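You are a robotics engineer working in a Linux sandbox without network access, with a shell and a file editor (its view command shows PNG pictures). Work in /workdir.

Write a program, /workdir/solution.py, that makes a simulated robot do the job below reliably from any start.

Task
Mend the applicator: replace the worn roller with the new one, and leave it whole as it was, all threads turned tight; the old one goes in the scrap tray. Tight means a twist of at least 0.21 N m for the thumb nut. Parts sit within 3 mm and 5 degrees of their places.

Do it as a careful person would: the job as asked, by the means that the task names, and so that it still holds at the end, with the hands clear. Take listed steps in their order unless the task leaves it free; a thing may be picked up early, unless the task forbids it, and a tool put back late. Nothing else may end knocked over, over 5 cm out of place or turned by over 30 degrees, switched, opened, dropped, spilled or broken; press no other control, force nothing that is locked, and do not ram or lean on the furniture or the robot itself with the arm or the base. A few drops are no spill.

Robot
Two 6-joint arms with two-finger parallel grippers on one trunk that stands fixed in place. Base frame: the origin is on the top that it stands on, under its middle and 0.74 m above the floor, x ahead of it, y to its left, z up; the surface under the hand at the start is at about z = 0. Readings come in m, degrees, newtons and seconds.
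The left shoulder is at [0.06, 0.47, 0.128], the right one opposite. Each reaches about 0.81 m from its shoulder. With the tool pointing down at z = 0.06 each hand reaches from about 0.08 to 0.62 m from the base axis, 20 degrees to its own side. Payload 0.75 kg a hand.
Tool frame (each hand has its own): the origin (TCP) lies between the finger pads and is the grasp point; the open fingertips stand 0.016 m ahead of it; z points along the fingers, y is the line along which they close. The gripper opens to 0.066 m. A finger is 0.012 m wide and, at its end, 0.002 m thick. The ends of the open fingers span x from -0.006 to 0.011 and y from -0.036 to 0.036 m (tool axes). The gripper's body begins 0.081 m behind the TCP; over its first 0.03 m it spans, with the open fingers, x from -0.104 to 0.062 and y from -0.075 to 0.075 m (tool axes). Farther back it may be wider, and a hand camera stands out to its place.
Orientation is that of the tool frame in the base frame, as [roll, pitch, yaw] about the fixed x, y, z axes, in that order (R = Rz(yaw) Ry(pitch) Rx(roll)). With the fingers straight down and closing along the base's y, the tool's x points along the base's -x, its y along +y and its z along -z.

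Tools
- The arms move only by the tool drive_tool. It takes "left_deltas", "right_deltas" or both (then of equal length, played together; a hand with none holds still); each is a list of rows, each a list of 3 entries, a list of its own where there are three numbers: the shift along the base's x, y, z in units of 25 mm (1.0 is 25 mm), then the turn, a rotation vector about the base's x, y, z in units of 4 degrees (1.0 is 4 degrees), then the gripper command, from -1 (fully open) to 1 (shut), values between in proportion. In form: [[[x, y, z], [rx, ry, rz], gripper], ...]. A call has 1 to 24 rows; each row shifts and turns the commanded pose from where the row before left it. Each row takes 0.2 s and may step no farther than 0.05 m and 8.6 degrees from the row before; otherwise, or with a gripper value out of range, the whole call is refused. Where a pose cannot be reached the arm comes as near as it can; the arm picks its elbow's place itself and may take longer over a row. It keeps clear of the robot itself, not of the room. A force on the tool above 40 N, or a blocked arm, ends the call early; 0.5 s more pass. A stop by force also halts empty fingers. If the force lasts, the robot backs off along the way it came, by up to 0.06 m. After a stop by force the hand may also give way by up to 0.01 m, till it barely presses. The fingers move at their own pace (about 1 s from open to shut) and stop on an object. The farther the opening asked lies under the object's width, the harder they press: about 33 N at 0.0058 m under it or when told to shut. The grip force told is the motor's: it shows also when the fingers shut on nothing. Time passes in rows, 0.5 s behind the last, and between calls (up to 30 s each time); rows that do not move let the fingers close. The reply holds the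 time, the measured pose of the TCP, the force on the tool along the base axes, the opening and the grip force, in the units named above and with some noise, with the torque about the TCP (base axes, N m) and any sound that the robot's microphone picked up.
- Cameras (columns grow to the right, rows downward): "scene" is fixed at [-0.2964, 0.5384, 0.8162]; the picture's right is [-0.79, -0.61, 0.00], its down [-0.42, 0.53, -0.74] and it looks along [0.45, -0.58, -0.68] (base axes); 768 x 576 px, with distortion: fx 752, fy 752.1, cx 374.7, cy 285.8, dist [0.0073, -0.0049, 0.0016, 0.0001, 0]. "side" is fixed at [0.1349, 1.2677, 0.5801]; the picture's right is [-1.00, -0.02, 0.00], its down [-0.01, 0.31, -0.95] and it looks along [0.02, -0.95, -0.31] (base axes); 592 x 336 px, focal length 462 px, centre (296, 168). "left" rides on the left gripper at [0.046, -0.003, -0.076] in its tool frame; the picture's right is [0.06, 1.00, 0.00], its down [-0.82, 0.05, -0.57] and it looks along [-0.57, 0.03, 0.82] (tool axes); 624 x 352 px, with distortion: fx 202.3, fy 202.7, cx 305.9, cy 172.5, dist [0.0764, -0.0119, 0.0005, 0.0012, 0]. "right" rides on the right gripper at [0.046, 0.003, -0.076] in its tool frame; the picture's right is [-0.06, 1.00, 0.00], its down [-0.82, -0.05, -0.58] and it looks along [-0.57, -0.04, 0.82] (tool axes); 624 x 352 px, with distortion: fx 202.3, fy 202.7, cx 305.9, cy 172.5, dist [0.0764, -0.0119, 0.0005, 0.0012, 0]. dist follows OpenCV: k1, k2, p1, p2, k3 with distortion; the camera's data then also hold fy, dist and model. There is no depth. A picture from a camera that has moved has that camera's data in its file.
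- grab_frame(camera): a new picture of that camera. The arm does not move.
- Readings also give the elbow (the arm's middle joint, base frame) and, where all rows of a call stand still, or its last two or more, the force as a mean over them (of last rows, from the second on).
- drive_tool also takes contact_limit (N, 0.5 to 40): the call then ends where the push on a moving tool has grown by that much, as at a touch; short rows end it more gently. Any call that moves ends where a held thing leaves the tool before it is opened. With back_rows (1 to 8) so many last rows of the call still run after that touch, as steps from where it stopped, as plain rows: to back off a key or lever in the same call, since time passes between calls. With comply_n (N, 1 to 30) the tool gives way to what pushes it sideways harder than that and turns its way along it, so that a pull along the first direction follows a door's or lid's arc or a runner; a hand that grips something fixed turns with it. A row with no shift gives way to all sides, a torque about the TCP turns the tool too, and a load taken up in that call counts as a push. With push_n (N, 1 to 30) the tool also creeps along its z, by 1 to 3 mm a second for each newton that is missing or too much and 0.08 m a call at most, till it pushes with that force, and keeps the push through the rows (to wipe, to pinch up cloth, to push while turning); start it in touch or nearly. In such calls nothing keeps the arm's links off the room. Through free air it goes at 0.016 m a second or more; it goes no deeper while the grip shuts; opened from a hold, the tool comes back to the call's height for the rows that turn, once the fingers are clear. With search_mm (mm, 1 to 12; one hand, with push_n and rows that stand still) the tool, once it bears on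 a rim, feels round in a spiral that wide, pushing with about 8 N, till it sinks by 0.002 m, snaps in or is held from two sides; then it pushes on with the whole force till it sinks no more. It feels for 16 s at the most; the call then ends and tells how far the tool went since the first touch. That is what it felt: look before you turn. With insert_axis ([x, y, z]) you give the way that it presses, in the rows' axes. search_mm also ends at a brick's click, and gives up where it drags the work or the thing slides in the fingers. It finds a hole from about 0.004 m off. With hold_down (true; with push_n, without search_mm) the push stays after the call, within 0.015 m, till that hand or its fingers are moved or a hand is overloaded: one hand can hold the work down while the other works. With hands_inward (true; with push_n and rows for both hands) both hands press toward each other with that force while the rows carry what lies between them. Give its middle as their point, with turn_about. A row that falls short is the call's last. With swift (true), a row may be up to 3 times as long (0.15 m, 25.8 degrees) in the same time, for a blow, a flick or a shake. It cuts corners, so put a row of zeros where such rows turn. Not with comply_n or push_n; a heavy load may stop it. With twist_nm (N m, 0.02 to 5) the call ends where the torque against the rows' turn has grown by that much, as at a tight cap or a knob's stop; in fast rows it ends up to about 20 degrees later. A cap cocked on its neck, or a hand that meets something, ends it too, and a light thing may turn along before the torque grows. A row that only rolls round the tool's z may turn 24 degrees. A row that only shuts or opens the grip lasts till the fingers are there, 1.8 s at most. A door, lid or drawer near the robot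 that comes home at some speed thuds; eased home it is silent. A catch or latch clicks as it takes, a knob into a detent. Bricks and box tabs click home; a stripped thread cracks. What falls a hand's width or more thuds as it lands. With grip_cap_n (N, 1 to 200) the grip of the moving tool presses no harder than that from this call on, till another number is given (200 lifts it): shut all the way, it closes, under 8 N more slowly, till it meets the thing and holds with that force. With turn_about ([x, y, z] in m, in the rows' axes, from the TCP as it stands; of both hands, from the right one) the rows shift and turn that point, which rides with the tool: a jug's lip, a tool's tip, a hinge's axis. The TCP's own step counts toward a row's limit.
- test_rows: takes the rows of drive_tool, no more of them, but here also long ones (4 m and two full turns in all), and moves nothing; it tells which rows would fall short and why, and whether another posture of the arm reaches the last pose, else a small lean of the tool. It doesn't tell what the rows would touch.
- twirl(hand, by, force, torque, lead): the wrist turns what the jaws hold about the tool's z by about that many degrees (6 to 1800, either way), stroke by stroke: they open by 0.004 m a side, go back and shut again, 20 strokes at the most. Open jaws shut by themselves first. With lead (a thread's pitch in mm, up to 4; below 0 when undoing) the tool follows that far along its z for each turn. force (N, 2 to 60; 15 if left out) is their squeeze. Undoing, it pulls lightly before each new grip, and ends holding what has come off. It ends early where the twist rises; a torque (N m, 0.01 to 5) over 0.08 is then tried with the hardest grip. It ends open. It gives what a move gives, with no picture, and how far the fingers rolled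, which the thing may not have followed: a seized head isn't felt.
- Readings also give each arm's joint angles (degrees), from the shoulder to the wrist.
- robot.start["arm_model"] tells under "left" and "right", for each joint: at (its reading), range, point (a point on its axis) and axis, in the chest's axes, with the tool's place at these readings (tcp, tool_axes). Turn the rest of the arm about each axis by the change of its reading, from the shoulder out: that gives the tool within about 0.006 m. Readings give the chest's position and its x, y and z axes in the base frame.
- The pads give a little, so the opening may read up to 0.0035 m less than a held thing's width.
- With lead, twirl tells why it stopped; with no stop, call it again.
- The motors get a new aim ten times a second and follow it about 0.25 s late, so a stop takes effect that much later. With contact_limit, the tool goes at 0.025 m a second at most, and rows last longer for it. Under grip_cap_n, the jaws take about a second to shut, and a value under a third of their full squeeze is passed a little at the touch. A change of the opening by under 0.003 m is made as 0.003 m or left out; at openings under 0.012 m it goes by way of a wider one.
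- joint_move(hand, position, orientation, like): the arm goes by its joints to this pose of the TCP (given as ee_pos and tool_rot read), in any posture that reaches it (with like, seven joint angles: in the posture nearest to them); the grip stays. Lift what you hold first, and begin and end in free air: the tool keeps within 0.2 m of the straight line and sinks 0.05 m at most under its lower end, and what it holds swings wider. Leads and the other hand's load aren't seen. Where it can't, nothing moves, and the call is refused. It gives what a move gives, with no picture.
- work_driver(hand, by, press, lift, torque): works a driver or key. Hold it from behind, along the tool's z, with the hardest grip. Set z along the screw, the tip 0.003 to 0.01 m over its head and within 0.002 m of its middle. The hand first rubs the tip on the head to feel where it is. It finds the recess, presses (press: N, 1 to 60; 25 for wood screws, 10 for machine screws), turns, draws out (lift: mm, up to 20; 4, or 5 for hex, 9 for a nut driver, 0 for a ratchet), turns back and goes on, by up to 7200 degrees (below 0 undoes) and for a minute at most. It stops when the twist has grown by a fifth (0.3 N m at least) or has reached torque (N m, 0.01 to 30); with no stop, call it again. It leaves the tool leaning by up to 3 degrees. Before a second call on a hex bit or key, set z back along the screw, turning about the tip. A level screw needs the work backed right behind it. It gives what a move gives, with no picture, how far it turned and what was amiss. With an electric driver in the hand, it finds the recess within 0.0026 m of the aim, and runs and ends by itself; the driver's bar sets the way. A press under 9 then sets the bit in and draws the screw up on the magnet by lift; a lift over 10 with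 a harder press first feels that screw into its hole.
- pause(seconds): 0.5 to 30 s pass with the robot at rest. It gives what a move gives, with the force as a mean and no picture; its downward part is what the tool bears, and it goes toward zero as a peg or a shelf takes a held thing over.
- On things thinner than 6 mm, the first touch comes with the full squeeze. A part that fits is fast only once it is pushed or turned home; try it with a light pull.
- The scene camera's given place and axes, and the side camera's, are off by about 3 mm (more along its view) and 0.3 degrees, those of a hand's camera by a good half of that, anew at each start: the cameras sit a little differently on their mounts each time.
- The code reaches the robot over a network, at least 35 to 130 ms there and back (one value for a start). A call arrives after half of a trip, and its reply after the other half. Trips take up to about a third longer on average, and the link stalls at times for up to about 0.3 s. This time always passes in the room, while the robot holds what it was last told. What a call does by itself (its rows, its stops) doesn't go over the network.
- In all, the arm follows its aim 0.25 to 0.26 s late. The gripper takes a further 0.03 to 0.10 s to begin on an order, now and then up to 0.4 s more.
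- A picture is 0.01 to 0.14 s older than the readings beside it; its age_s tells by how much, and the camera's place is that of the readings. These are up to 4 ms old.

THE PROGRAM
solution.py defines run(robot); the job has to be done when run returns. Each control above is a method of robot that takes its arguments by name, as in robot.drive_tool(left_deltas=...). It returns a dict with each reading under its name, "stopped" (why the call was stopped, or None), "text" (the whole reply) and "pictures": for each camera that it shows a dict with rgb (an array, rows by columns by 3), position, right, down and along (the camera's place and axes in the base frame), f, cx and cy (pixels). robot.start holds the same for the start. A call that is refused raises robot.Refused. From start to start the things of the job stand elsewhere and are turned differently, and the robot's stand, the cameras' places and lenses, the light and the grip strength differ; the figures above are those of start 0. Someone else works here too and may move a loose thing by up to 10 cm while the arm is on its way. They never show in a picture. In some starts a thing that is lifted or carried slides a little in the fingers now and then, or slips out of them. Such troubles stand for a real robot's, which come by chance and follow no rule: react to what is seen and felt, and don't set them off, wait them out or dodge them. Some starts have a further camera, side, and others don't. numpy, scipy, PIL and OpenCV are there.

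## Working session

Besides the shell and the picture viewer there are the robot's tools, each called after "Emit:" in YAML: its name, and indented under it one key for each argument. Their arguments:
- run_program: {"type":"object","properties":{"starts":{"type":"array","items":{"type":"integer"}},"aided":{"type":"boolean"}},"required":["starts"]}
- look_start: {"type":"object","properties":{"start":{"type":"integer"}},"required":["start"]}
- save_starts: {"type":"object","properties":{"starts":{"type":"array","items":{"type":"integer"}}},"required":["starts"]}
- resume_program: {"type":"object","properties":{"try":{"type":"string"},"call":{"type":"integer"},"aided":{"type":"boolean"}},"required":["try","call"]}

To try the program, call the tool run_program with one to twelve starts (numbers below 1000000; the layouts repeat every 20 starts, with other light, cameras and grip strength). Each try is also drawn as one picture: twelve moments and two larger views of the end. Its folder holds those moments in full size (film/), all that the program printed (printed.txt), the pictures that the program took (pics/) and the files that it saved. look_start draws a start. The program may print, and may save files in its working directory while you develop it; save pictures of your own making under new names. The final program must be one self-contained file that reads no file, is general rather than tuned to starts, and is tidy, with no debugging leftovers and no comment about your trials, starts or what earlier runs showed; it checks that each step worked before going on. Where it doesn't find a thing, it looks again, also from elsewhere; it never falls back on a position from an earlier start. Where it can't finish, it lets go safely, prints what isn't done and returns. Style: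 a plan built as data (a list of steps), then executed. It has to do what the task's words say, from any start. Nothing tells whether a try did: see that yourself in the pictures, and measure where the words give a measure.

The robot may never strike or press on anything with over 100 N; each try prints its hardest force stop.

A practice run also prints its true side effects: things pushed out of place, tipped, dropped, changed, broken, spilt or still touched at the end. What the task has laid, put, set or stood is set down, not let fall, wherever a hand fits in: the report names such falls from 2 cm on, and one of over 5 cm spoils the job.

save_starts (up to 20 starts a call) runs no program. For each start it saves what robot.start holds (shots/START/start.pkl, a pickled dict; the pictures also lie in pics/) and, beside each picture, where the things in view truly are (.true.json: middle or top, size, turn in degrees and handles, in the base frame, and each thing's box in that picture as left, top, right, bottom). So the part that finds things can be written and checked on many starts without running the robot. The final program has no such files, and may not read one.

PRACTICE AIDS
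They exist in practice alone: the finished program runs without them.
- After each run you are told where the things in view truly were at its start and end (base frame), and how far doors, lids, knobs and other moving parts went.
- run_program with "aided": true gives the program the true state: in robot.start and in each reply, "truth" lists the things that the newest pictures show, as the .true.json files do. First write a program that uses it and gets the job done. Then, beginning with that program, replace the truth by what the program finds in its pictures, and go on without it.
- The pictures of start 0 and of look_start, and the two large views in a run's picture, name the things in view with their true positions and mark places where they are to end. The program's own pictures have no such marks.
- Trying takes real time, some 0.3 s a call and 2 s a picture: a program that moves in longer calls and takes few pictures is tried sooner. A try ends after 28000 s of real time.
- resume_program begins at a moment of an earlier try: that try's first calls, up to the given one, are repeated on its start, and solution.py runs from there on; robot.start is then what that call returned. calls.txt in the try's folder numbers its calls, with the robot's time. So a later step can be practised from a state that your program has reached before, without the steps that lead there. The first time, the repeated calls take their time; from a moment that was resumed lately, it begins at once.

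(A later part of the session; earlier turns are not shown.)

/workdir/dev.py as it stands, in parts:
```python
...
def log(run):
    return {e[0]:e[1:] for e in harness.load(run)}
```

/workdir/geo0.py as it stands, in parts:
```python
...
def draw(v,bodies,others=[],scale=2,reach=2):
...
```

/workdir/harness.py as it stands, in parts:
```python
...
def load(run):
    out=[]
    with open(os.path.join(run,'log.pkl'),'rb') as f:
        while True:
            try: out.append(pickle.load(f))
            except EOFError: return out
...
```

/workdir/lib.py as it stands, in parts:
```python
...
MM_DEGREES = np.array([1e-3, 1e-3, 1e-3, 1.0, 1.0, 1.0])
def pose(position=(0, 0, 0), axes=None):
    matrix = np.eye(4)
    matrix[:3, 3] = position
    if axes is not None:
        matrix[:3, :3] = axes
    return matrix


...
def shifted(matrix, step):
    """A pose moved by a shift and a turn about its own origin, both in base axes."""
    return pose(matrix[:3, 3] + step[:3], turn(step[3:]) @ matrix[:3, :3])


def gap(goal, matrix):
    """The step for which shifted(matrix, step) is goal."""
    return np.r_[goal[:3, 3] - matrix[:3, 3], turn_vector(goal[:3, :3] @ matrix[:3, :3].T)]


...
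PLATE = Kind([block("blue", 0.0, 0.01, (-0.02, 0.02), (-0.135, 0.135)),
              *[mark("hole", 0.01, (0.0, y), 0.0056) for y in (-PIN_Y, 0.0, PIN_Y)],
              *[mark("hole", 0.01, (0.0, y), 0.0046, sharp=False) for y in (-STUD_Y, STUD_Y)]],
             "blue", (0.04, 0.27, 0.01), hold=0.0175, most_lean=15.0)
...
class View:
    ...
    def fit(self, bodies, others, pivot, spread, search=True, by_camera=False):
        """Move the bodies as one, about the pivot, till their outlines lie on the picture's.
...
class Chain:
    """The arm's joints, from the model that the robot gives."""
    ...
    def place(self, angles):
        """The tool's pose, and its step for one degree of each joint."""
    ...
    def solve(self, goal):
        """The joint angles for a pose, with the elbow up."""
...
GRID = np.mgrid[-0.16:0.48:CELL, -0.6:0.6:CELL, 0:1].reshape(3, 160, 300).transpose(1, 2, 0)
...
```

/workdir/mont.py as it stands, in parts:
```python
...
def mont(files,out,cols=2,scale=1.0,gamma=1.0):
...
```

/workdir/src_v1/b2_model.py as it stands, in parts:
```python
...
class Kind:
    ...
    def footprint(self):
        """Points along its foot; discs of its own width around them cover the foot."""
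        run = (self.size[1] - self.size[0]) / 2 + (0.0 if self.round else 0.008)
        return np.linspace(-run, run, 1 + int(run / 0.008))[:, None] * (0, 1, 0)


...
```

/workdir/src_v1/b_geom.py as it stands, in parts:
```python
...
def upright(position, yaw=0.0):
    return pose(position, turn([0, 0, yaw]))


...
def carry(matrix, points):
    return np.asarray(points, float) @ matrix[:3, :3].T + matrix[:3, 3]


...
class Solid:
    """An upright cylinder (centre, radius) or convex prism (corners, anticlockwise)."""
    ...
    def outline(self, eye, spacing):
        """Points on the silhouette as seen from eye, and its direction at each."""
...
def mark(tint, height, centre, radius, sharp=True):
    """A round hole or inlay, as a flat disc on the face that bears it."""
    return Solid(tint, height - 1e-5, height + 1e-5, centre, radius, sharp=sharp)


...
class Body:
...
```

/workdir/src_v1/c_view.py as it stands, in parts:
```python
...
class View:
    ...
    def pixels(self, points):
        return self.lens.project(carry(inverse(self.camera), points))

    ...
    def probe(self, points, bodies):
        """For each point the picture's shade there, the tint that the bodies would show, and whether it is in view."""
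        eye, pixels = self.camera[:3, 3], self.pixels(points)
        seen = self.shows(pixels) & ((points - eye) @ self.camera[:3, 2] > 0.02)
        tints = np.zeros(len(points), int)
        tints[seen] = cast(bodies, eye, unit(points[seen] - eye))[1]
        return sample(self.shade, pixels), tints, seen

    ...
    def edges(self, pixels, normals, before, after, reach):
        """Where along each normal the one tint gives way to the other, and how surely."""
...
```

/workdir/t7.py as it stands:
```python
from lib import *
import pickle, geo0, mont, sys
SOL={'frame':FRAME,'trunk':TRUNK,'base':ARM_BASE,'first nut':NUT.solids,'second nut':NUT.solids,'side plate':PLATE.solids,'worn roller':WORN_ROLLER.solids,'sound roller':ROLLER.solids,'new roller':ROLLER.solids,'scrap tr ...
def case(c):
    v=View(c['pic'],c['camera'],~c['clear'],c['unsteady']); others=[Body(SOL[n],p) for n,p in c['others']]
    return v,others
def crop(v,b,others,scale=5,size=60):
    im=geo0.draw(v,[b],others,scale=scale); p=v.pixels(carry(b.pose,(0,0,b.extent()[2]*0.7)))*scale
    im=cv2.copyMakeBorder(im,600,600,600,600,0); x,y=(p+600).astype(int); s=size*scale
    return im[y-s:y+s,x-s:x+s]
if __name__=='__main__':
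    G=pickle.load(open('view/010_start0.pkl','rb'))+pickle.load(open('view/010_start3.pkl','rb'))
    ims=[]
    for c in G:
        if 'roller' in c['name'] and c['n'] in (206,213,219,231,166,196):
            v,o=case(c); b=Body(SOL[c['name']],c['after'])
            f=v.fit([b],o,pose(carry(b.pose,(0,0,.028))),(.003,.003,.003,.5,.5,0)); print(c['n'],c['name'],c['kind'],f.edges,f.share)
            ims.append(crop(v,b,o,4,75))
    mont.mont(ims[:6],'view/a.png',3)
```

```bash
cd /workdir && cat > an3.py <<'EOF'
from lib import *
import dev, pickle
rows=[]
for run in ['010_start0','010_start1','010_start2','010_start3']:
    L=dev.log('runs/'+run); st=L[0][2]
    for side in ('right','left'):
        ch=Chain(st,side)
        def rd(r): return pose(r[side+'_ee_pos'],Rotation.from_euler('xyz',r[side+'_tool_rot'],degrees=True).as_matrix())
        cmd=rd(st); q0=np.array(st[side+'_joint angles'])[ch.joints]; qc0=q0
        for n in sorted(L)[1:]:
            name,kw,r=L[n]
            if isinstance(r,str) or side+'_ee_pos' not in r: continue
            mine=False
            if name=='joint_move' and kw['hand']==side:
                cmd=pose(kw['position'],Rotation.from_euler('xyz',kw['orientation'],degrees=True).as_matrix()); mine=True
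            if name=='drive_tool' and side+'_deltas' in kw:
                for s,t,g in kw[side+'_deltas']: cmd=shifted(cmd,np.r_[np.array(s)*.025,np.array(t)*4])
                mine=True
                if r.get('stopped') or 'push_n' in kw: cmd=rd(r); 
            q=np.array(r[side+'_joint angles'])[ch.joints]
            tool,J=ch.place(q)
            dq=np.linalg.solve(J,gap(cmd,rd(r)))
            if mine: rows.append(dict(run=run,n=n,side=side,q=q,q0=q0,dq=dq,dqc=q+dq-qc0,w=r[side+'_width'],rows=len(kw.get(side+'_deltas',[])),lag=gap(cmd,rd(r)),F=np.array(r[side+'_force']),J=J,z=r[side+'_ee_pos'][2]))
            q0=q; qc0=q+dq
pickle.dump(rows,open('view/rows.pkl','wb'))
np.set_printoptions(suppress=True,precision=2,linewidth=220)
for r in rows:
    if r['run']=='010_start1' and 123<=r['n']<=141 or r['run']=='010_start3' and (167<=r['n']<=176 or 228<=r['n']<=244) : print(r['n'],'dcmd',r['dqc'],'moved',r['q']-r['q0'],'lag',r['dq'],'F',r['F'],r['w'],r['z'])
EOF
python3 an3.py
```

```text
123 dcmd [ 23.86  30.48 -43.73   0.69  12.66  -8.79] moved [ 23.9  29.9 -44.4   0.3  13.6  -8.1] lag [ 0.3   0.19  0.36  0.18 -1.23 -0.05] F [ 0.1 -0.5  1.9] 0.0624 0.1303
125 dcmd [-0.48  0.73  1.68  0.33 -2.34 -0.39] moved [-0.1  0.8  1.7  0.1 -2.7 -0.3] lag [-0.08  0.12  0.34  0.41 -0.86 -0.14] F [-0.4 -0.2  3.2] 0.0624 0.1172
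126 dcmd [ 0.09  0.94  1.26  0.01 -2.37  0.14] moved [ 0.   0.8  1.4  0.1 -2.5  0. ] lag [ 0.01  0.26  0.2   0.32 -0.73  0.  ] F [ 0.2 -0.1  2.2] 0.0624 0.1053
127 dcmd [ 0.05  0.92  1.07  0.07 -1.94  0.12] moved [ 0.   1.   0.9  0.  -1.8  0.1] lag [ 0.06  0.18  0.38  0.39 -0.87  0.02] F [0.8 0.8 1.6] 0.0624 0.0957
128 dcmd [ 0.05  0.03  0.32  0.07 -0.51 -0.09] moved [ 0.1  0.2  0.2  0.3 -0.4 -0.1] lag [ 0.    0.01  0.5   0.16 -0.98  0.03] F [-0.2  1.2  2. ] 0.0624 0.093
130 dcmd [-0.16 -0.23  0.17  0.04  0.03 -0.14] moved [ 0.   0.   0.1  0.1  0.  -0.1] lag [-0.15 -0.22  0.56  0.1  -0.95 -0.  ] F [-1.   0.8  1. ] 0.0624 0.0925
131 dcmd [-0.18 -0.17 -0.05 -0.01  0.19 -0.19] moved [-0.3  0.   0.2  0.   0.  -0.3] lag [-0.04 -0.39  0.32  0.09 -0.76  0.11] F [0.7 3.2 2.1] 0.0624 0.0914
132 dcmd [ 0.04 -0.1  -0.38 -0.01  0.46  0.04] moved [0.  0.  0.  0.  0.2 0. ] lag [ 0.   -0.48 -0.06  0.08 -0.5   0.15] F [ 1.2  0.7 -0.6] 0.0624 0.0912
133 dcmd [ 0.01  0.05 -0.54  0.07  0.58 -0.03] moved [0.  0.  0.  0.  0.5 0. ] lag [ 0.01 -0.44 -0.6   0.15 -0.42  0.12] F [-1.1 -2.6 -1.9] 0.0624 0.0914
134 dcmd [ 0.08  0.22 -0.68 -0.04  0.36  0.1 ] moved [ 0.   0.  -0.7  0.   0.5  0. ] lag [ 0.09 -0.22 -0.58  0.1  -0.56  0.22] F [-0.7 -3.4 -1.8] 0.0624 0.0949
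135 dcmd [-0.01  0.12 -0.05  0.06  0.11 -0.09] moved [-0.1  0.1 -0.1  0.1  0.1 -0.1] lag [ 0.18 -0.2  -0.53  0.06 -0.55  0.22] F [-1.5 -4.1  0.2] 0.0399 0.0953
136 dcmd [ 0.04 -0.84 -1.11  0.04  1.9   0.01] moved [ 0.   0.  -1.   0.   1.8  0. ] lag [ 0.21 -1.04 -0.63  0.1  -0.45  0.23] F [-0.3  0.8 -5.4] 0.0399 0.0998
137 dcmd [ 0.02 -0.75 -1.12 -0.    1.61 -0.05] moved [ 0.  -0.5 -1.1  0.   1.6  0. ] lag [ 0.23 -1.29 -0.65  0.1  -0.44  0.18] F [ 1.6  1.4 -5.4] 0.0399 0.1082
138 dcmd [-0.23 -0.01 -0.55  0.1   2.14 -0.28] moved [ 0.  -1.3 -1.2  0.2  1.7 -0.1] lag [ 0. -0. -0.  0.  0. -0.] F [0.6 2.  0.8] 0.0 0.122
139 dcmd [-0.02 -0.   -0.02 -0.    0.02 -0.02] moved [0. 0. 0. 0. 0. 0.] lag [-0.02 -0.   -0.02 -0.    0.02 -0.02] F [0.1 1.3 1. ] 0.0 0.1219
140 dcmd [ 0.   -0.01 -0.01  0.    0.02 -0.  ] moved [0. 0. 0. 0. 0. 0.] lag [-0.02 -0.01 -0.03 -0.    0.04 -0.02] F [0.3 1.7 1.5] 0.0622 0.1218
141 dcmd [-0.01  0.02  0.06 -0.    0.02 -0.01] moved [0.  0.  0.1 0.  0.  0. ] lag [-0.03  0.01 -0.07 -0.    0.06 -0.03] F [0.7 0.9 1. ] 0.0659 0.1217
167 dcmd [-0.04 -0.01  0.08  0.   -0.08 -0.1 ] moved [ 0.   0.   0.2 -0.1 -0.1  0. ] lag [-0.24 -0.15 -0.01  0.13 -0.45 -0.12] F [0.2 0.6 9.6] 0.0411 0.0621
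168 dcmd [ 0.05 -1.08 -1.01 -0.11  2.2   0.19] moved [ 0.   0.  -0.4  0.1  0.9 -0.1] lag [-0.19 -1.23 -0.61 -0.08  0.84  0.17] F [ 1.7  3.8 -6.7] 0.0411 0.0641
169 dcmd [-0.07 -1.09 -1.05 -0.11  1.93  0.08] moved [-0.1 -0.9 -1.1  0.1  2.2 -0.2] lag [-0.16 -1.42 -0.56 -0.29  0.58  0.45] F [ 1.5  4.1 -6.9] 0.0411 0.0733
170 dcmd [-0.04 -0.96 -1.14 -0.08  1.9   0.16] moved [ 0.  -1.  -1.   0.   2.   0.2] lag [-0.2  -1.38 -0.7  -0.37  0.47  0.41] F [-1.6  3.5 -6.4] 0.0411 0.0828
171 dcmd [-0.08 -0.94 -1.12 -0.06  1.85 -0.12] moved [ 0.  -1.  -1.2 -0.1  2.3  0. ] lag [-0.28 -1.32 -0.62 -0.33  0.02  0.29] F [-1.6  3.5 -5.3] 0.0411 0.0934
172 dcmd [ 0.05 -0.89 -1.21 -0.1   1.86  0.18] moved [ 0.1 -0.8 -1.  -0.2  1.7  0.6] lag [-0.33 -1.41 -0.83 -0.23  0.18 -0.13] F [-0.1  1.1 -4.3] 0.0411 0.1019
173 dcmd [ 0.06 -0.83 -1.26  0.06  1.89 -0.27] moved [ 0.1 -0.9 -1.3  0.   2.  -0.3] lag [-0.38 -1.34 -0.8  -0.16  0.06 -0.1 ] F [-1.   0.2 -5.4] 0.0411 0.1123
174 dcmd [ 0.03 -0.79 -1.16  0.01  1.91 -0.  ] moved [ 0.  -0.5 -1.3  0.1  2.1  0. ] lag [-0.35 -1.63 -0.66 -0.26 -0.12 -0.1 ] F [-1.2  0.2 -5.8] 0.0411 0.1215
175 dcmd [-0.09 -0.76 -1.22  0.04  1.67 -0.12] moved [-0.2 -1.2 -1.1 -0.1  1.4 -0.2] lag [-0.24 -1.19 -0.78 -0.12  0.15 -0.02] F [-0.7  1.2 -3.7] 0.0411 0.133
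176 dcmd [ 0.13 -0.52 -0.41  0.06  0.96  0.16] moved [ 0.  -0.5 -0.4  0.   0.8  0.1] lag [-0.12 -1.21 -0.79 -0.06  0.31  0.05] F [-0.1  1.  -3.4] 0.0411 0.1368
228 dcmd [-0.13  0.46  0.88 -0.03 -1.8  -0.06] moved [-0.1  0.   0.8  0.1 -1.7 -0.2] lag [-0.19 -0.7   0.08 -0.02 -0.56 -0.03] F [0.7 2.1 0.3] 0.0411 0.1415
229 dcmd [-0.13  0.22  1.01  0.03 -1.44 -0.15] moved [ 0.   0.   1.1  0.  -1.4  0. ] lag [-0.32 -0.48 -0.01  0.01 -0.6  -0.17] F [1.  2.2 0.2] 0.0411 0.1363
230 dcmd [-0.15  0.12  0.24  0.02 -0.48 -0.11] moved [ 0.   0.   0.2  0.  -0.4 -0.1] lag [-0.48 -0.36  0.03  0.02 -0.68 -0.18] F [0.3 1.5 1.8] 0.0411 0.1354
232 dcmd [-0.11 -0.    0.    0.01  0.1  -0.01] moved [-0.2  0.   0.1  0.  -0.1 -0.2] lag [-0.38 -0.37 -0.07  0.03 -0.48  0.01] F [0.2 1.5 1.9] 0.0411 0.1349
234 dcmd [ 0.13  0.5   1.08 -0.09 -1.82  0.21] moved [-0.1  0.   1.2  0.  -1.9  0.1] lag [-0.15  0.13 -0.19 -0.06 -0.4   0.12] F [0.3 0.1 1.2] 0.0411 0.1288
235 dcmd [ 0.1   0.54  0.99 -0.04 -1.42  0.03] moved [ 0.   0.3  1.1  0.  -1.6  0.1] lag [-0.05  0.37 -0.29 -0.09 -0.22  0.06] F [0.3 0.5 2.4] 0.0411 0.1215
236 dcmd [ 0.18  0.69  1.02 -0.13 -1.54  0.16] moved [ 0.   0.9  0.7  0.  -1.2  0. ] lag [ 0.13  0.16  0.02 -0.22 -0.56  0.21] F [0.9 0.7 2.6] 0.0411 0.114
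237 dcmd [ 0.14  0.71  0.95 -0.1  -1.61  0.13] moved [ 0.   0.8  1.   0.  -1.8  0. ] lag [ 0.27  0.07 -0.03 -0.32 -0.37  0.35] F [1.  0.5 2.6] 0.0411 0.1053
238 dcmd [ 0.15  0.78  1.06 -0.08 -1.69  0.05] moved [ 0.1  0.6  1.1  0.  -1.8  0. ] lag [ 0.32  0.24 -0.07 -0.4  -0.25  0.4 ] F [0.5 2.8 2.4] 0.0411 0.098
239 dcmd [ 0.    0.71  0.85 -0.08 -1.4   0.11] moved [ 0.2  1.   0.6 -0.4 -1.2  0.6] lag [ 0.12 -0.05  0.18 -0.08 -0.45 -0.09] F [0.5 0.8 1.6] 0.0411 0.0897
240 dcmd [ 0.01  0.72  0.99  0.08 -1.82 -0.15] moved [ 0.1  0.6  0.9 -0.1 -1.8  0.1] lag [ 0.04  0.08  0.26  0.1  -0.48 -0.34] F [1.6 1.6 3.7] 0.0411 0.0827
241 dcmd [ 0.02  0.77  1.03  0.09 -1.63 -0.09] moved [ 0.   0.7  0.9  0.  -1.7 -0.1] lag [ 0.06  0.14  0.39  0.19 -0.41 -0.33] F [2.4 1.7 6.4] 0.0411 0.0756
242 dcmd [ 0.01  0.8   0.77  0.11 -1.56 -0.05] moved [ 0.   0.6  0.8  0.  -1.8 -0.1] lag [ 0.07  0.35  0.36  0.3  -0.16 -0.28] F [3.3 3.8 3.9] 0.0411 0.0685
243 dcmd [-0.04  0.53  0.58  0.02 -0.81 -0.04] moved [ 0.   0.3  0.7 -0.1 -1.2  0. ] lag [ 0.03  0.57  0.24  0.43  0.23 -0.32] F [4.  4.8 4.9] 0.0411 0.0645
244 dcmd [-0.06  0.2   0.12  0.09  0.01 -0.05] moved [-0.2  0.2  0.1  0.3 -0.2 -0.3] lag [ 0.17  0.57  0.25  0.21  0.44 -0.07] F [3.1 4.2 6.1] 0.0411 0.0631
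```

```bash
cd /workdir && cat > an4.py <<'EOF'
import pickle, numpy as np
import matplotlib; matplotlib.use('Agg')
import matplotlib.pyplot as plt
R=pickle.load(open('view/rows.pkl','rb'))
fig,ax=plt.subplots(2,3,figsize=(18,10))
col={'010_start0':'r','010_start1':'g','010_start2':'b','010_start3':'k'}
for j in range(6):
    a=ax.flat[j]
    for r in R:
        if r['rows']>2 or abs(r['dq']).max()<0.01: continue
        m=(r['q']-r['q0'])[j]
        a.plot(m+np.random.randn()*0.01,r['dq'][j],'.' if r['side']=='right' else 'x',c=col[r['run']],ms=4)
    a.set_xlim(-2.5,2.5); a.set_ylim(-2,2); a.grid(); a.set_title(f'q{j+1}')
plt.tight_layout(); plt.savefig('view/a.png',dpi=80)
EOF
python3 an4.py 2>&1 | tail -1
```

```text
ModuleNotFoundError: No module named 'matplotlib'
```

View /workdir/view/a.png

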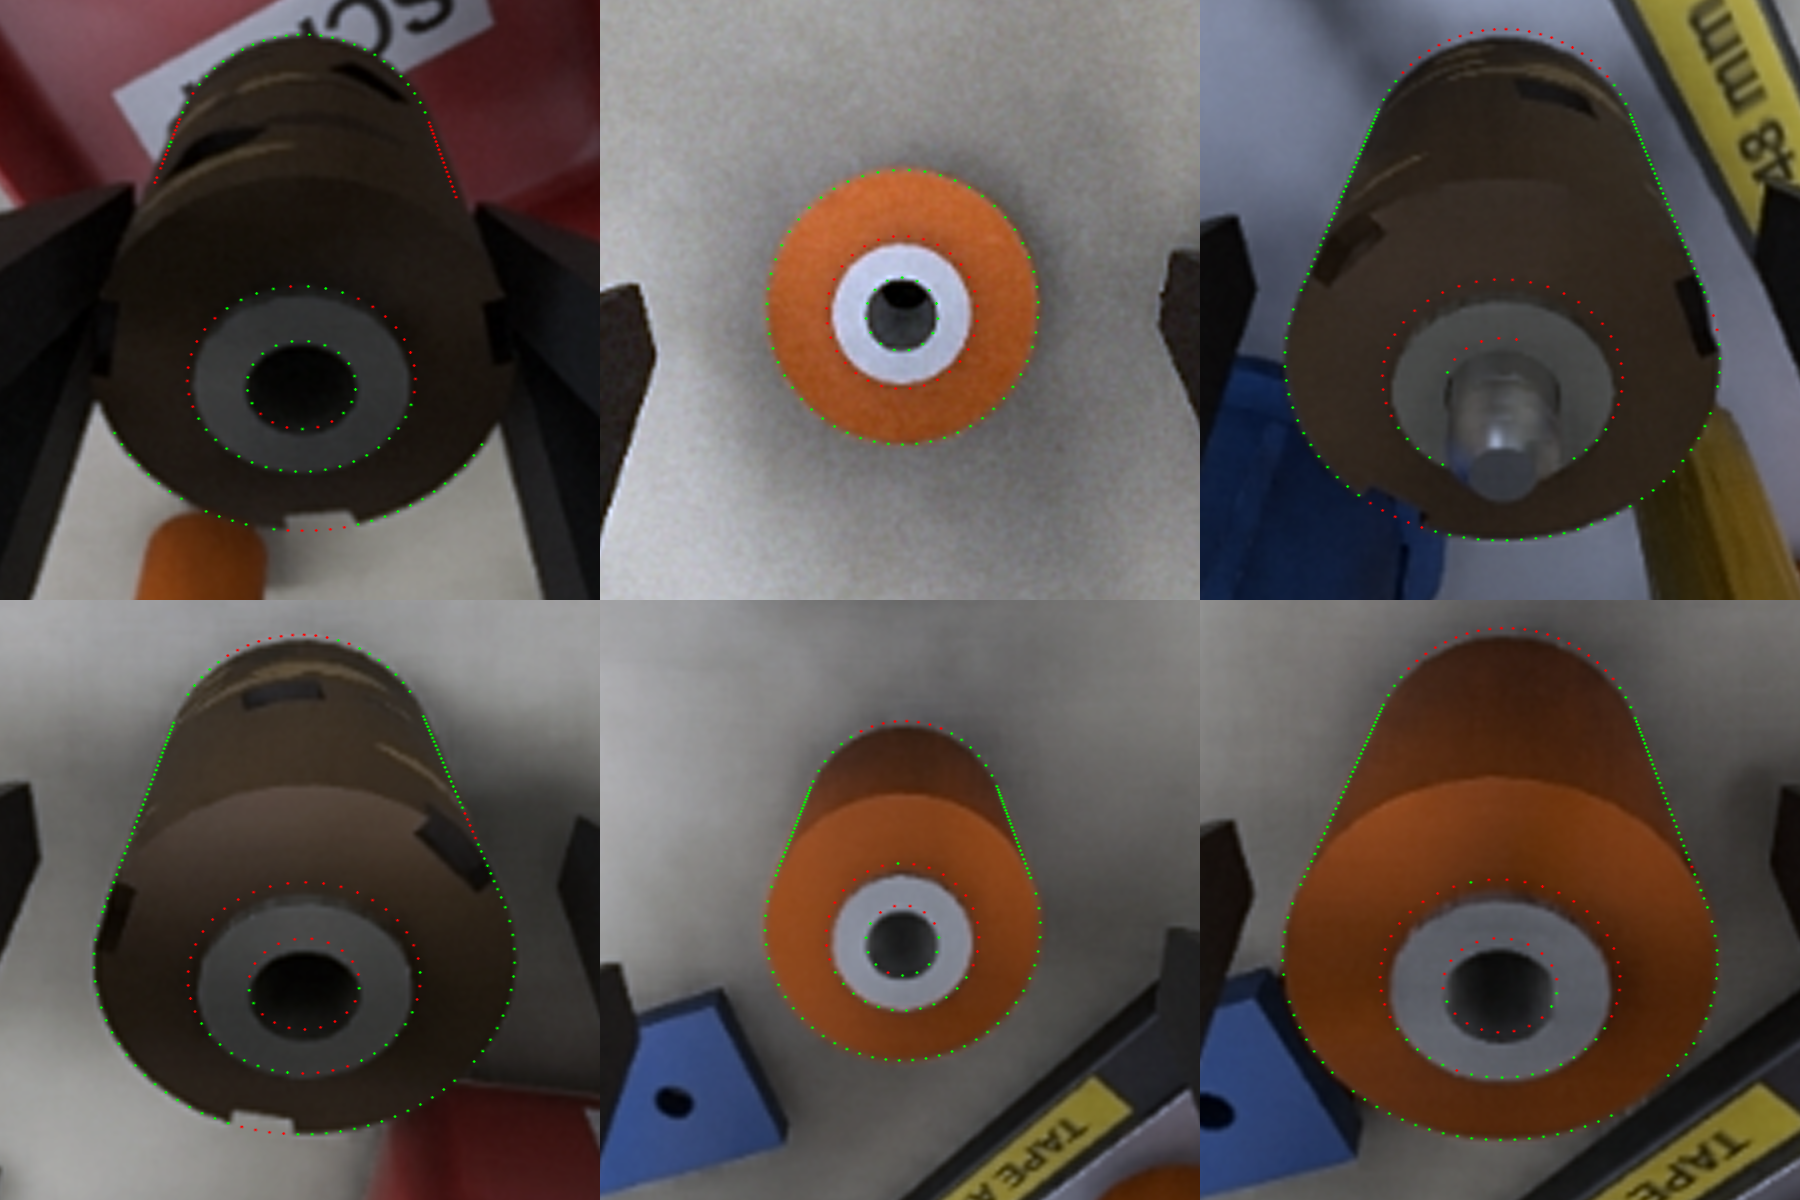

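```bash
cd /workdir && cat > an4.py <<'EOF'
import pickle, numpy as np
R=[r for r in pickle.load(open('view/rows.pkl','rb')) if r['rows']<=2 and abs(r['dq']).max()>0.01 and r['w']>0.045]
for j in range(6):
    for lo,hi in ((-9,-0.45),(-0.45,-0.15),(-0.05,0.05),(0.15,0.45),(0.45,9)):
        x=np.array([r['dq'][j] for r in R if lo<(r['q']-r['q0'])[j]<hi])
        if len(x): print(f"q{j+1} moved {lo}..{hi}: n {len(x)} lag pct",np.percentile(x,[5,25,50,75,95]).round(2))
for run in range(4):
    print(run,[np.median([r['dq'][j] for r in R if r['run'][-1]==str(run) and s*(r['q']-r['q0'])[j]>0.15] or [np.nan]).round(2) for j in range(6) for s in (-1,1)])
EOF
python3 an4.py 2>&1 | sed 's/np.float64//g'
```

```text
q1 moved -9..-0.45: n 4 lag pct [-0.26 -0.17 -0.12 -0.07  0.01]
q1 moved -0.45..-0.15: n 10 lag pct [-0.39 -0.31 -0.22 -0.1  -0.06]
q1 moved -0.05..0.05: n 105 lag pct [-0.36 -0.09  0.03  0.17  0.32]
q1 moved 0.15..0.45: n 12 lag pct [-0.33 -0.06  0.2   0.28  0.33]
q1 moved 0.45..9: n 5 lag pct [-0.16  0.05  0.19  0.26  0.32]
q2 moved -9..-0.45: n 7 lag pct [-1.43 -1.14 -1.01 -0.68 -0.42]
q2 moved -0.45..-0.15: n 2 lag pct [-1.02 -0.93 -0.8  -0.68 -0.58]
q2 moved -0.05..0.05: n 50 lag pct [-1.48 -0.52 -0.27  0.06  1.11]
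q2 moved 0.15..0.45: n 33 lag pct [-0.29 -0.11  0.01  0.21  3.35]
q2 moved 0.45..9: n 64 lag pct [-0.57 -0.08  0.02  0.16  0.53]
q3 moved -9..-0.45: n 31 lag pct [-8.57 -4.11 -1.25 -0.5   1.76]
q3 moved -0.45..-0.15: n 6 lag pct [-56.05 -12.07  -4.74  -0.51  -0.32]
q3 moved -0.05..0.05: n 33 lag pct [-3.15 -0.32 -0.06  0.1   0.38]
q3 moved 0.15..0.45: n 17 lag pct [-0.18 -0.06  0.11  0.34  0.51]
q3 moved 0.45..9: n 66 lag pct [-0.24 -0.1   0.06  0.27  0.44]
q4 moved -9..-0.45: n 5 lag pct [-0.26 -0.25 -0.24  0.15  0.26]
q4 moved -0.45..-0.15: n 9 lag pct [-0.29 -0.12  0.07  0.09  0.24]
q4 moved -0.05..0.05: n 111 lag pct [-0.32 -0.11  0.01  0.12  0.31]
q4 moved 0.15..0.45: n 8 lag pct [-0.13 -0.1  -0.03  0.15  0.23]
q4 moved 0.45..9: n 3 lag pct [0.15 0.2  0.28 0.32 0.36]
q5 moved -9..-0.45: n 85 lag pct [-0.92 -0.63 -0.47 -0.33 -0.13]
q5 moved -0.45..-0.15: n 15 lag pct [-1.08 -0.63 -0.41 -0.22 -0.17]
q5 moved -0.05..0.05: n 25 lag pct [-0.83 -0.47 -0.31  0.11  2.55]
q5 moved 0.15..0.45: n 10 lag pct [-0.33 -0.06  0.11  1.78  5.72]
q5 moved 0.45..9: n 30 lag pct [-1.5   0.14  0.66  2.33  4.49]
q6 moved -9..-0.45: n 10 lag pct [-0.29 -0.17 -0.08  0.03  0.28]
q6 moved -0.45..-0.15: n 16 lag pct [-0.5  -0.15  0.02  0.13  0.36]
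q6 moved -0.05..0.05: n 72 lag pct [-0.24 -0.02  0.23  0.62  1.16]
q6 moved 0.15..0.45: n 25 lag pct [-0.08  0.21  0.44  0.99  1.24]
q6 moved 0.45..9: n 15 lag pct [-0.56 -0.32  0.18  0.35  0.56]
0 [(-0.18), (0.23), (-0.74), (0.21), (-3.5), (0.01), (-0.13), (-0.04), (-0.61), (1.67), (0.1), (0.6)]
1 [(-0.08), (0.23), (-0.81), (0.06), (-0.58), (0.12), (0.15), (0.16), (-0.51), (0.17), (-0.08), (0.21)]
2 [(-0.15), (0.33), (-0.6), (-0.04), (nan), (0.27), (0.07), (0.07), (-0.53), (nan), (-0.19), (-0.09)]
3 [(-0.22), (-0.13), (-0.91), (-0.03), (-0.64), (0.05), (0.09), (0.13), (-0.37), (0.1), (0.02), (0.07)]
```

```bash
cd /workdir && cat > t9.py <<'EOF'
from t7 import *
G=pickle.load(open('view/010_start3.pkl','rb'))
ims=[]
for c in G:
    if c['n'] in (132,249):
        v,o=case(c); b=Body(SOL[c['name']],c['after'])
        im=geo0.draw(v,[b],o,scale=1.5)
        if c['n']==132:
            place=upright((.008,-.252,0),-30); feet=carry(place,PLATE.footprint())
            cells=np.linalg.norm(GRID[:,:,None]-feet,axis=-1).min(-1)<0.035
            shade,tints,seen=v.probe(GRID[cells],o+[b]); seen&=tints==0
            ok=(np.abs(shade-(-0.3,0.005,0))<(0.75,0.05,0.03))
            for p,s,k in zip(v.pixels(GRID[cells]),seen,ok):
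                if s: cv2.circle(im,tuple((p*1.5).astype(int)),1,(0,255,0) if k.all() else (255,0,0) if not k[0] else (0,0,255),-1)
            print(seen.sum(),ok[seen].mean(0),np.percentile(shade[seen],[5,25,50,75,95],axis=0))
        ims.append(im)
mont.mont(ims,'view/a.png',2)
EOF
python3 t9.py
```

```text
/workdir/t9.py:15: RuntimeWarning: Mean of empty slice.
  print(seen.sum(),ok[seen].mean(0),np.percentile(shade[seen],[5,25,50,75,95],axis=0))
numpy/_core/_methods.py:136: RuntimeWarning: invalid value encountered in divide
  ret = um.true_divide(
Traceback (most recent call last):
  File "/workdir/t9.py", line 15, in <module>
    print(seen.sum(),ok[seen].mean(0),np.percentile(shade[seen],[5,25,50,75,95],axis=0))
                                      ~~~~~~~~~~~~~^^^^^^^^^^^^^^^^^^^^^^^^^^^^^^^^^^^^
IndexError: index -1 is out of bounds for axis 0 with size 0
```

View /workdir/view/a.png

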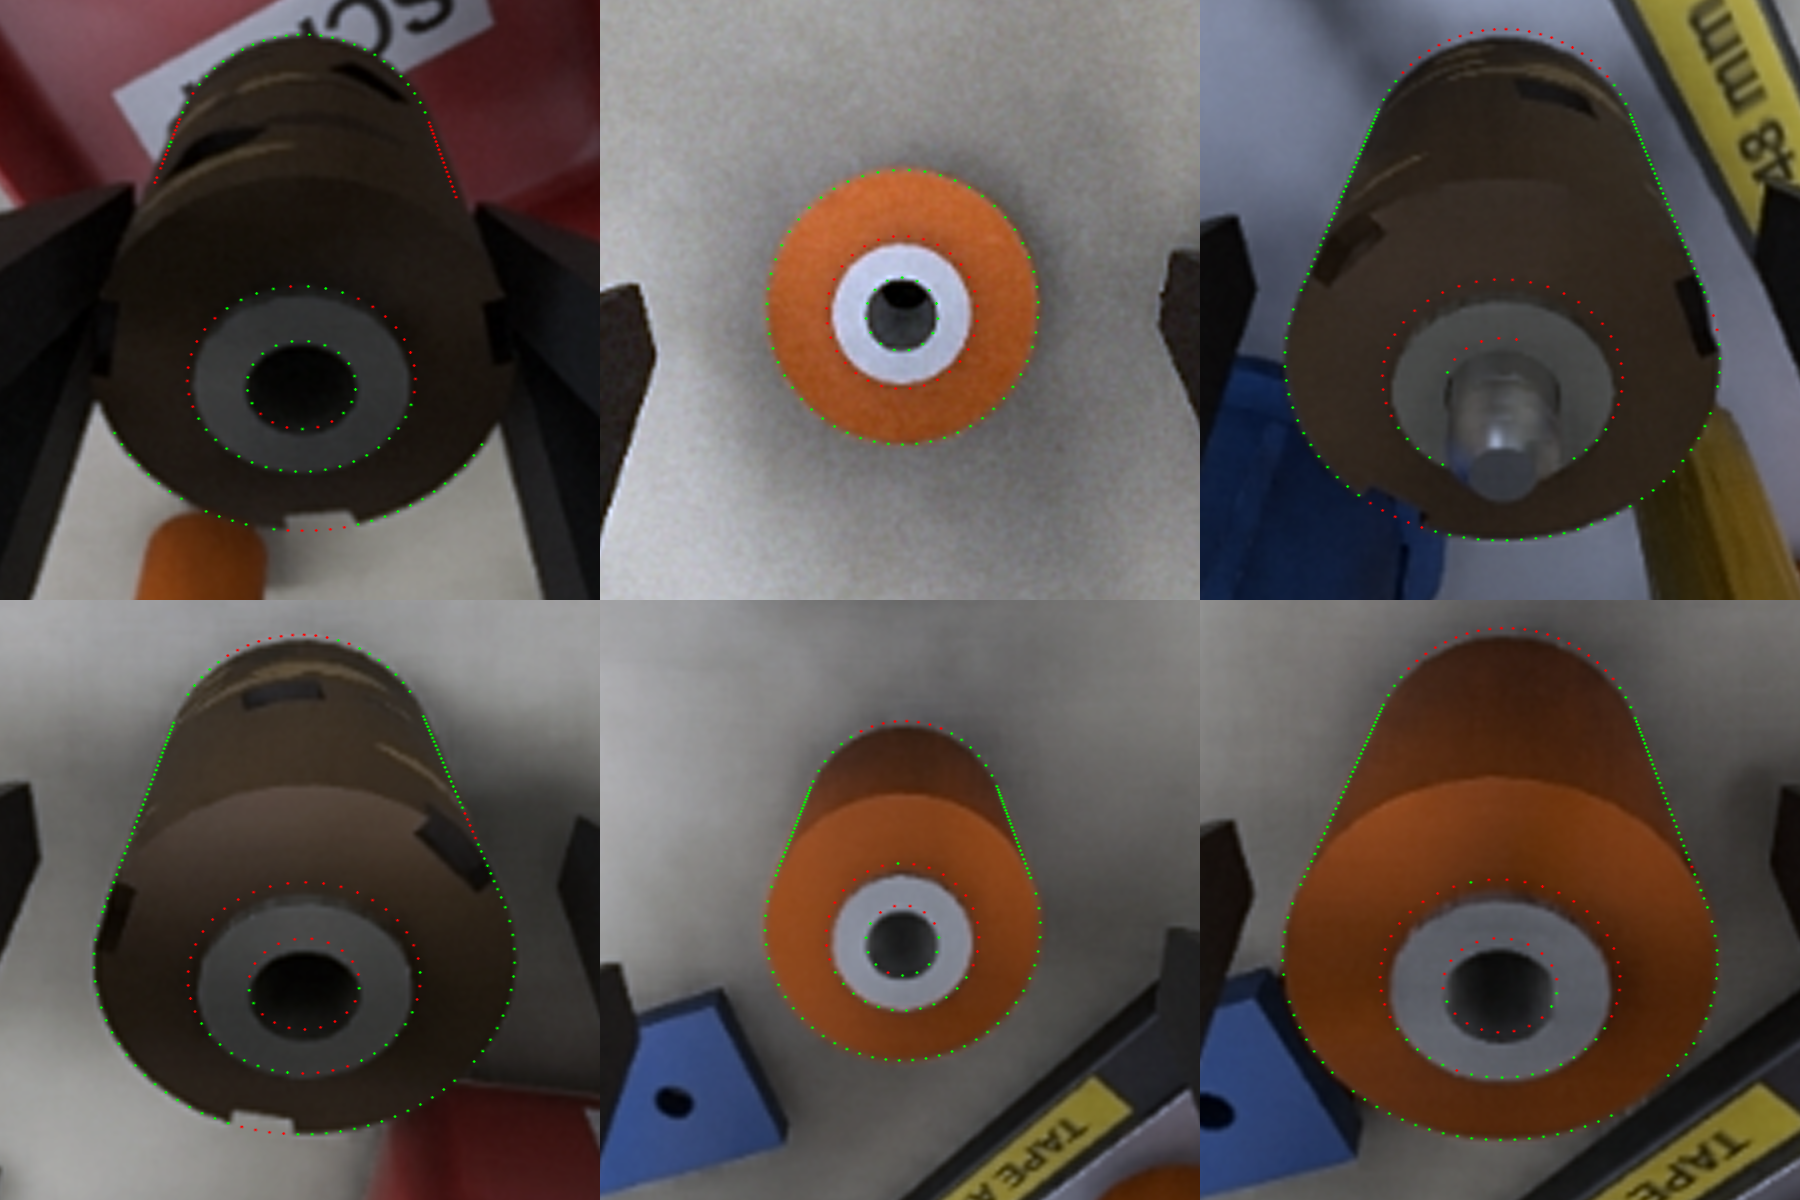

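```bash
cd /workdir && cat > t9.py <<'EOF'
from t7 import *
G=pickle.load(open('view/010_start3.pkl','rb'))
ims=[]
for c in G:
    if c['n'] in (132,156,249,254):
        v,o=case(c); b=Body(SOL[c['name']],c['after'])
        ims.append(geo0.draw(v,[b],o,scale=1.2))
mont.mont(ims,'view/b.png',2)
EOF
python3 t9.py && echo ok
```

```text
ok
```

View /workdir/view/b.png

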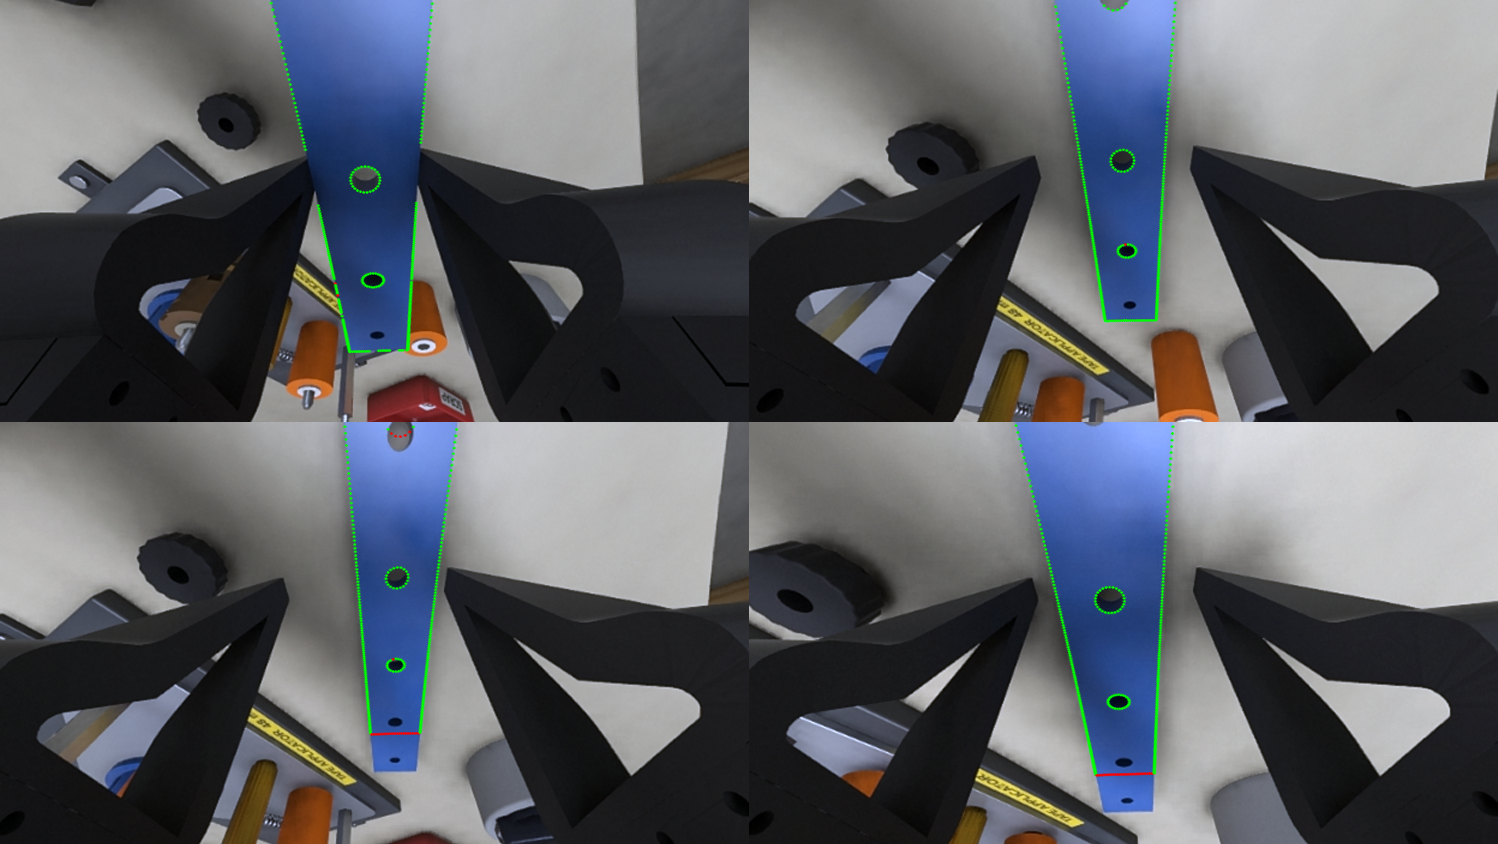

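```bash
cd /workdir && cat > t8.py <<'EOF'
from t7 import *
G=pickle.load(open('view/010_start0.pkl','rb'))+pickle.load(open('view/010_start3.pkl','rb'))
G=[c for c in G if 'roller' in c['name'] and c['kind']=='confirm' and c['n'] in (150,152,158,160,166,213,219,247,180,186) and abs(c['pose'][0,3]-.337)>.01]
def model(tint,p):
    lo,hi,r,hub,hole,top=p
    return [Solid(tint,lo,hi,radius=r),Solid('white',0,top,radius=hub),mark('hole',top,(0,0),hole),mark('hole',0,(0,0),hole)]
p=np.array([0.003,0.054,0.021,0.0106,0.0055,0.056])
V=[case(c) for c in G]
poses=[upright((*c['after'][:2,3],0.019 if c['after'][2,3]>0.01 else 0)) for c in G]
def score(p,keep=False,z=1e-4):
    tot=[]
    for i,(c,(v,o)) in enumerate(zip(G,V)):
        b=Body(model('brown' if 'worn' in c['name'] else 'orange',p),poses[i])
        f=v.fit([b],o,pose(carry(b.pose,(0,0,.028))),(.002,.002,z,.1,.1,0),search=False)
        pts,n,a,bb=v.outline([b],o); px=v.pixels(pts); fo,s=v.edges(px,n,a,bb,2); m=np.abs(((fo-px)*n).sum(1))
        tot.append((np.exp(-0.5*(m/0.4)**2)*(s>0.08)).mean())
        if keep: print(c['n'],c['name'],c['kind'],f.edges,round(f.share,2),round(tot[-1],2),(gap(b.pose,poses[i])/MM_DEGREES).round(1))
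    return np.mean(tot)
best=score(p)
for d in (0.0004,0.0002,0.0001):
    for k in range(6):
        for sg in (1,-1):
            while True:
                q=p.copy(); q[k]+=sg*d*(1 if k<2 else 0.5); s=score(q)
                if s<=best: break
                p,best=q,s
    print(p*1e3,best)
score(p,True,.003)
EOF
python3 t8.py; cat fake.py | head -70
```

```text
[ 2.6 54.  21.  10.6  5.5 55.8] 0.8500289649193739
[ 2.  54.  21.  10.6  5.5 55.7] 0.8536833778048503
[ 2.1  54.   20.95 10.6   5.55 55.8 ] 0.8561828482472275
150 worn roller confirm 95 0.98 0.92 [ 0.   0.7 -0.1 -0.  -0.   0. ]
152 worn roller confirm 117 0.97 0.92 [ 0.4  0.7  0.1  0.   0.  -0. ]
158 worn roller confirm 157 0.94 0.85 [0.4 0.6 0.6 0.  0.  0. ]
180 worn roller confirm 155 0.96 0.85 [ 0.3  0.9 -0.4 -0.  -0.  -0. ]
158 worn roller confirm 96 0.98 0.92 [ 0.   0.7 -0.2  0.  -0.   0. ]
160 worn roller confirm 116 0.97 0.94 [ 0.4  0.6 -0.1  0.  -0.  -0. ]
166 worn roller confirm 160 0.96 0.88 [0.4 0.6 0.5 0.  0.  0. ]
186 worn roller confirm 150 0.92 0.83 [ 0.6  0.6  0.   0.  -0.   0. ]
213 new roller confirm 139 1.0 0.94 [ 0.6 -0.7 -0.6  0.  -0.  -0. ]
219 new roller confirm 188 0.98 0.9 [ 0.5 -0.6 -0.2  0.  -0.   0. ]
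247 new roller confirm 125 1.0 0.95 [ 0.5  0.7  0.2 -0.  -0.  -0. ]
"""dev only: crude stand-in robot (no physics) for logic tests."""
import pickle, json, glob, sys, os, numpy as np, cv2
from lib import *
import lib
T_=TINT_MEAN.astype(float); tot=3.15*np.exp(T_[:,0]); S=tot-.15; G=(S+2*T_[:,2]*tot)/3; RB=S-G
COL=np.c_[(RB+T_[:,1]*tot)/2,G,(RB-T_[:,1]*tot)/2]*[170,160,130]
class Refused(Exception): pass
class Fake:
    Refused=Refused
    def __init__(s,n,drop=None):
        s.s0=pickle.load(open(f'/workdir/shots/{n}/start.pkl','rb')); s.t=0; s.drop=drop
        T=[x for f in glob.glob(f'/workdir/shots/{n}/pics/*.true.json') for x in json.load(open(f))['things'] if 'centre' in x]
        get=lambda name:[x for x in T if x['name']==name and (name!='roller' or x['centre'][2]<.04)]
        W=pose((*get('side plate')[0]['centre'][:2],0)); s.frame=Body(FRAME,W)
        tr=get('scrap tray'); tr=upright((*tr[0]['centre'][:2],0),tr[0]['yaw']+90) if tr else pose((.2,.215,0))
        s.parts=[Part('side plate',PLATE,W@pose((0,0,PLATE_SEAT))),Part('thumb nut',NUT,W@pose((0,-STUD_Y,NUT_SEAT))),Part('thumb nut',NUT,W@pose((0,STUD_Y,NUT_SEAT))),
          Part('worn roller',WORN_ROLLER,W@pose((0,-PIN_Y,ROLLER_SEAT))),Part('roller',ROLLER,W@pose((0,PIN_Y,ROLLER_SEAT))),Part('roller',ROLLER,pose((*get('roller')[0]['centre'][:2],0))),Part('scrap tray',TRAY,tr)]
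        for p in s.parts: p.turns=-15. if p.kind is NUT else None
        s.fixed=[Body(TRUNK,pose())]+[Body(ARM_BASE,pose((.06,y,0))) for y in(.47,-.47)]+[Body([block('brown',0,.2,(0,.2),(-.6,.6))],pose((.41,0,0)))]
        s.h={}
        for side in('left','right'):
            h=s.h[side]=type('H',(),{})(); h.chain=Chain(s.s0,side); h.w=.066; h.load=None; h.T=0; h.F=0
            h.read=h.cmd=pose(s.s0[side+'_ee_pos'],Rotation.from_euler('xyz',s.s0[side+'_tool_rot'],degrees=True).as_matrix())
            h.mount=inverse(h.read)@stated_pose(s.s0['pictures'][side]); h.off=np.random.default_rng(n).normal(size=6)*[1,.5,.5,1.5,1.5,1.5]
        s.start=dict(s.s0,**s.reply(('left','right')))
    def true(s,h): return h.chain.place(h.chain.solve(h.read)+h.off)[0]
    def render(s,cam):
        pic=dict(s.s0['pictures'][cam]); L=Lens(pic); h=s.h.get(cam)
        C=s.true(h)@h.mount if h else stated_pose(pic)
        px=np.mgrid[0:L.size[0],0:L.size[1]].transpose(2,1,0).reshape(-1,2)
        key='rays'+cam
        if key not in s.__dict__: s.__dict__[key]=L.rays(px)
        rays=s.__dict__[key]@C[:3,:3].T
        d,t,o=cast([s.frame]+s.parts+s.fixed,C[:3,3],rays); sp=C[:3,3]+rays*d[:,None]
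        t[(o<0)&((sp[:,0]<-.15)|(d>3))]=TINT_NUMBER['dark']
        im=COL[t].reshape(L.size[1],L.size[0],3).astype(np.float32)
        if h:
            h.width=h.w
            for side in(-1,1): cv2.fillPoly(im,[np.rint(16*L.project(carry(inverse(h.mount),Hand.finger(h,side,np.arange(0,6,.125))))).astype(np.int32)],COL[TINT_NUMBER['dark']].tolist(),shift=4)
        pic['rgb']=np.clip(cv2.GaussianBlur(im,(0,0),.7)+np.random.normal(0,1.5,im.shape),0,255).astype(np.uint8); return pic
    def reply(s,cams=(),stopped=None):
        r=dict(stopped=stopped,text='',clock=round(s.t,1),pictures={c:s.render(c) for c in cams})
        if len(cams)==2: r['pictures']['scene']=s.s0['pictures']['scene']
        r['truth']=[dict(name=p.name,centre=carry(p.pose,(0,0,p.kind.size[2]/2)),yaw=round(yaw_of(p.pose),1),tilt=round(tilt_of(p.pose),1)) for p in s.parts]
        for k,h in s.h.items():
            q=np.insert(h.chain.solve(h.read),2,0)
            r.update({k+'_ee_pos':h.read[:3,3],k+'_tool_rot':Rotation.from_matrix(h.read[:3,:3]).as_euler('xyz',degrees=True),k+'_joint angles':q,k+'_width':round(h.w,4),k+'_force':[0,0,round(h.F,1)],k+'_wrist_torque':[0,0,round(h.T,2)]})
        return r
    def grab_frame(s,camera): return s.reply((camera,))
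    def joint_move(s,hand,position,orientation,like):
        h=s.h[hand]; h.read=h.cmd=pose(position,Rotation.from_euler('xyz',orientation,degrees=True).as_matrix()); s.t+=3; return s.reply()
    def drive_tool(s,left_deltas=None,right_deltas=None,twist_nm=None,push_n=None):
        side='left' if left_deltas else 'right'; h=s.h[side]; rows=left_deltas or right_deltas; s.t+=.6; stopped=None
        assert 0<len(rows)<=24
        for sh,tu,g in rows:
            st=np.r_[np.array(sh)*.025,np.array(tu)*4]; s.t+=.2; roll=abs(unit(st[3:])@h.cmd[:3,2])>.999
            assert np.linalg.norm(st[:3])<=.05 and np.linalg.norm(st[3:])<=(24 if roll else 8.6) and abs(g)<=1,st
            want=(1-g)*.033; T=s.true(h)
            if h.load and want>h.w: h.load=None; s.t+=.5
            if not h.load:
                h.w=want
                for p in s.parts[:-1]:
                    c=carry(inverse(T)@p.pose,(0,0,p.kind.hold))
                    if want<p.kind.size[0] and np.linalg.norm(c)<.012:
                        h.load=p; h.w=p.kind.size[0]-.002; s.t+=.8
                        if p.turns is None: p.pose=pose(-c[1]*T[:3,1])@p.pose
                        h.held=inverse(T)@p.pose
            q0=h.chain.solve(h.read); h.cmd=h.read=shifted(h.cmd,st); h.F=h.T=0; q=h.chain.solve(h.read); p=h.load
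            if abs(q[5]-q0[5])>60 or abs(q[5])>175.5 or q[2]<5: print('!! FAKE joint trouble',q0.round(),q.round())
            if p and p.kind is NUT and p.turns is None and push_n and abs(p.pose[2,3]-STUD_TOP)<.003: p.turns=2180.; p.pose=pose((*s.frame.pose[:2,3]+(0,np.sign(p.pose[1,3]+.15)*STUD_Y),0))
```

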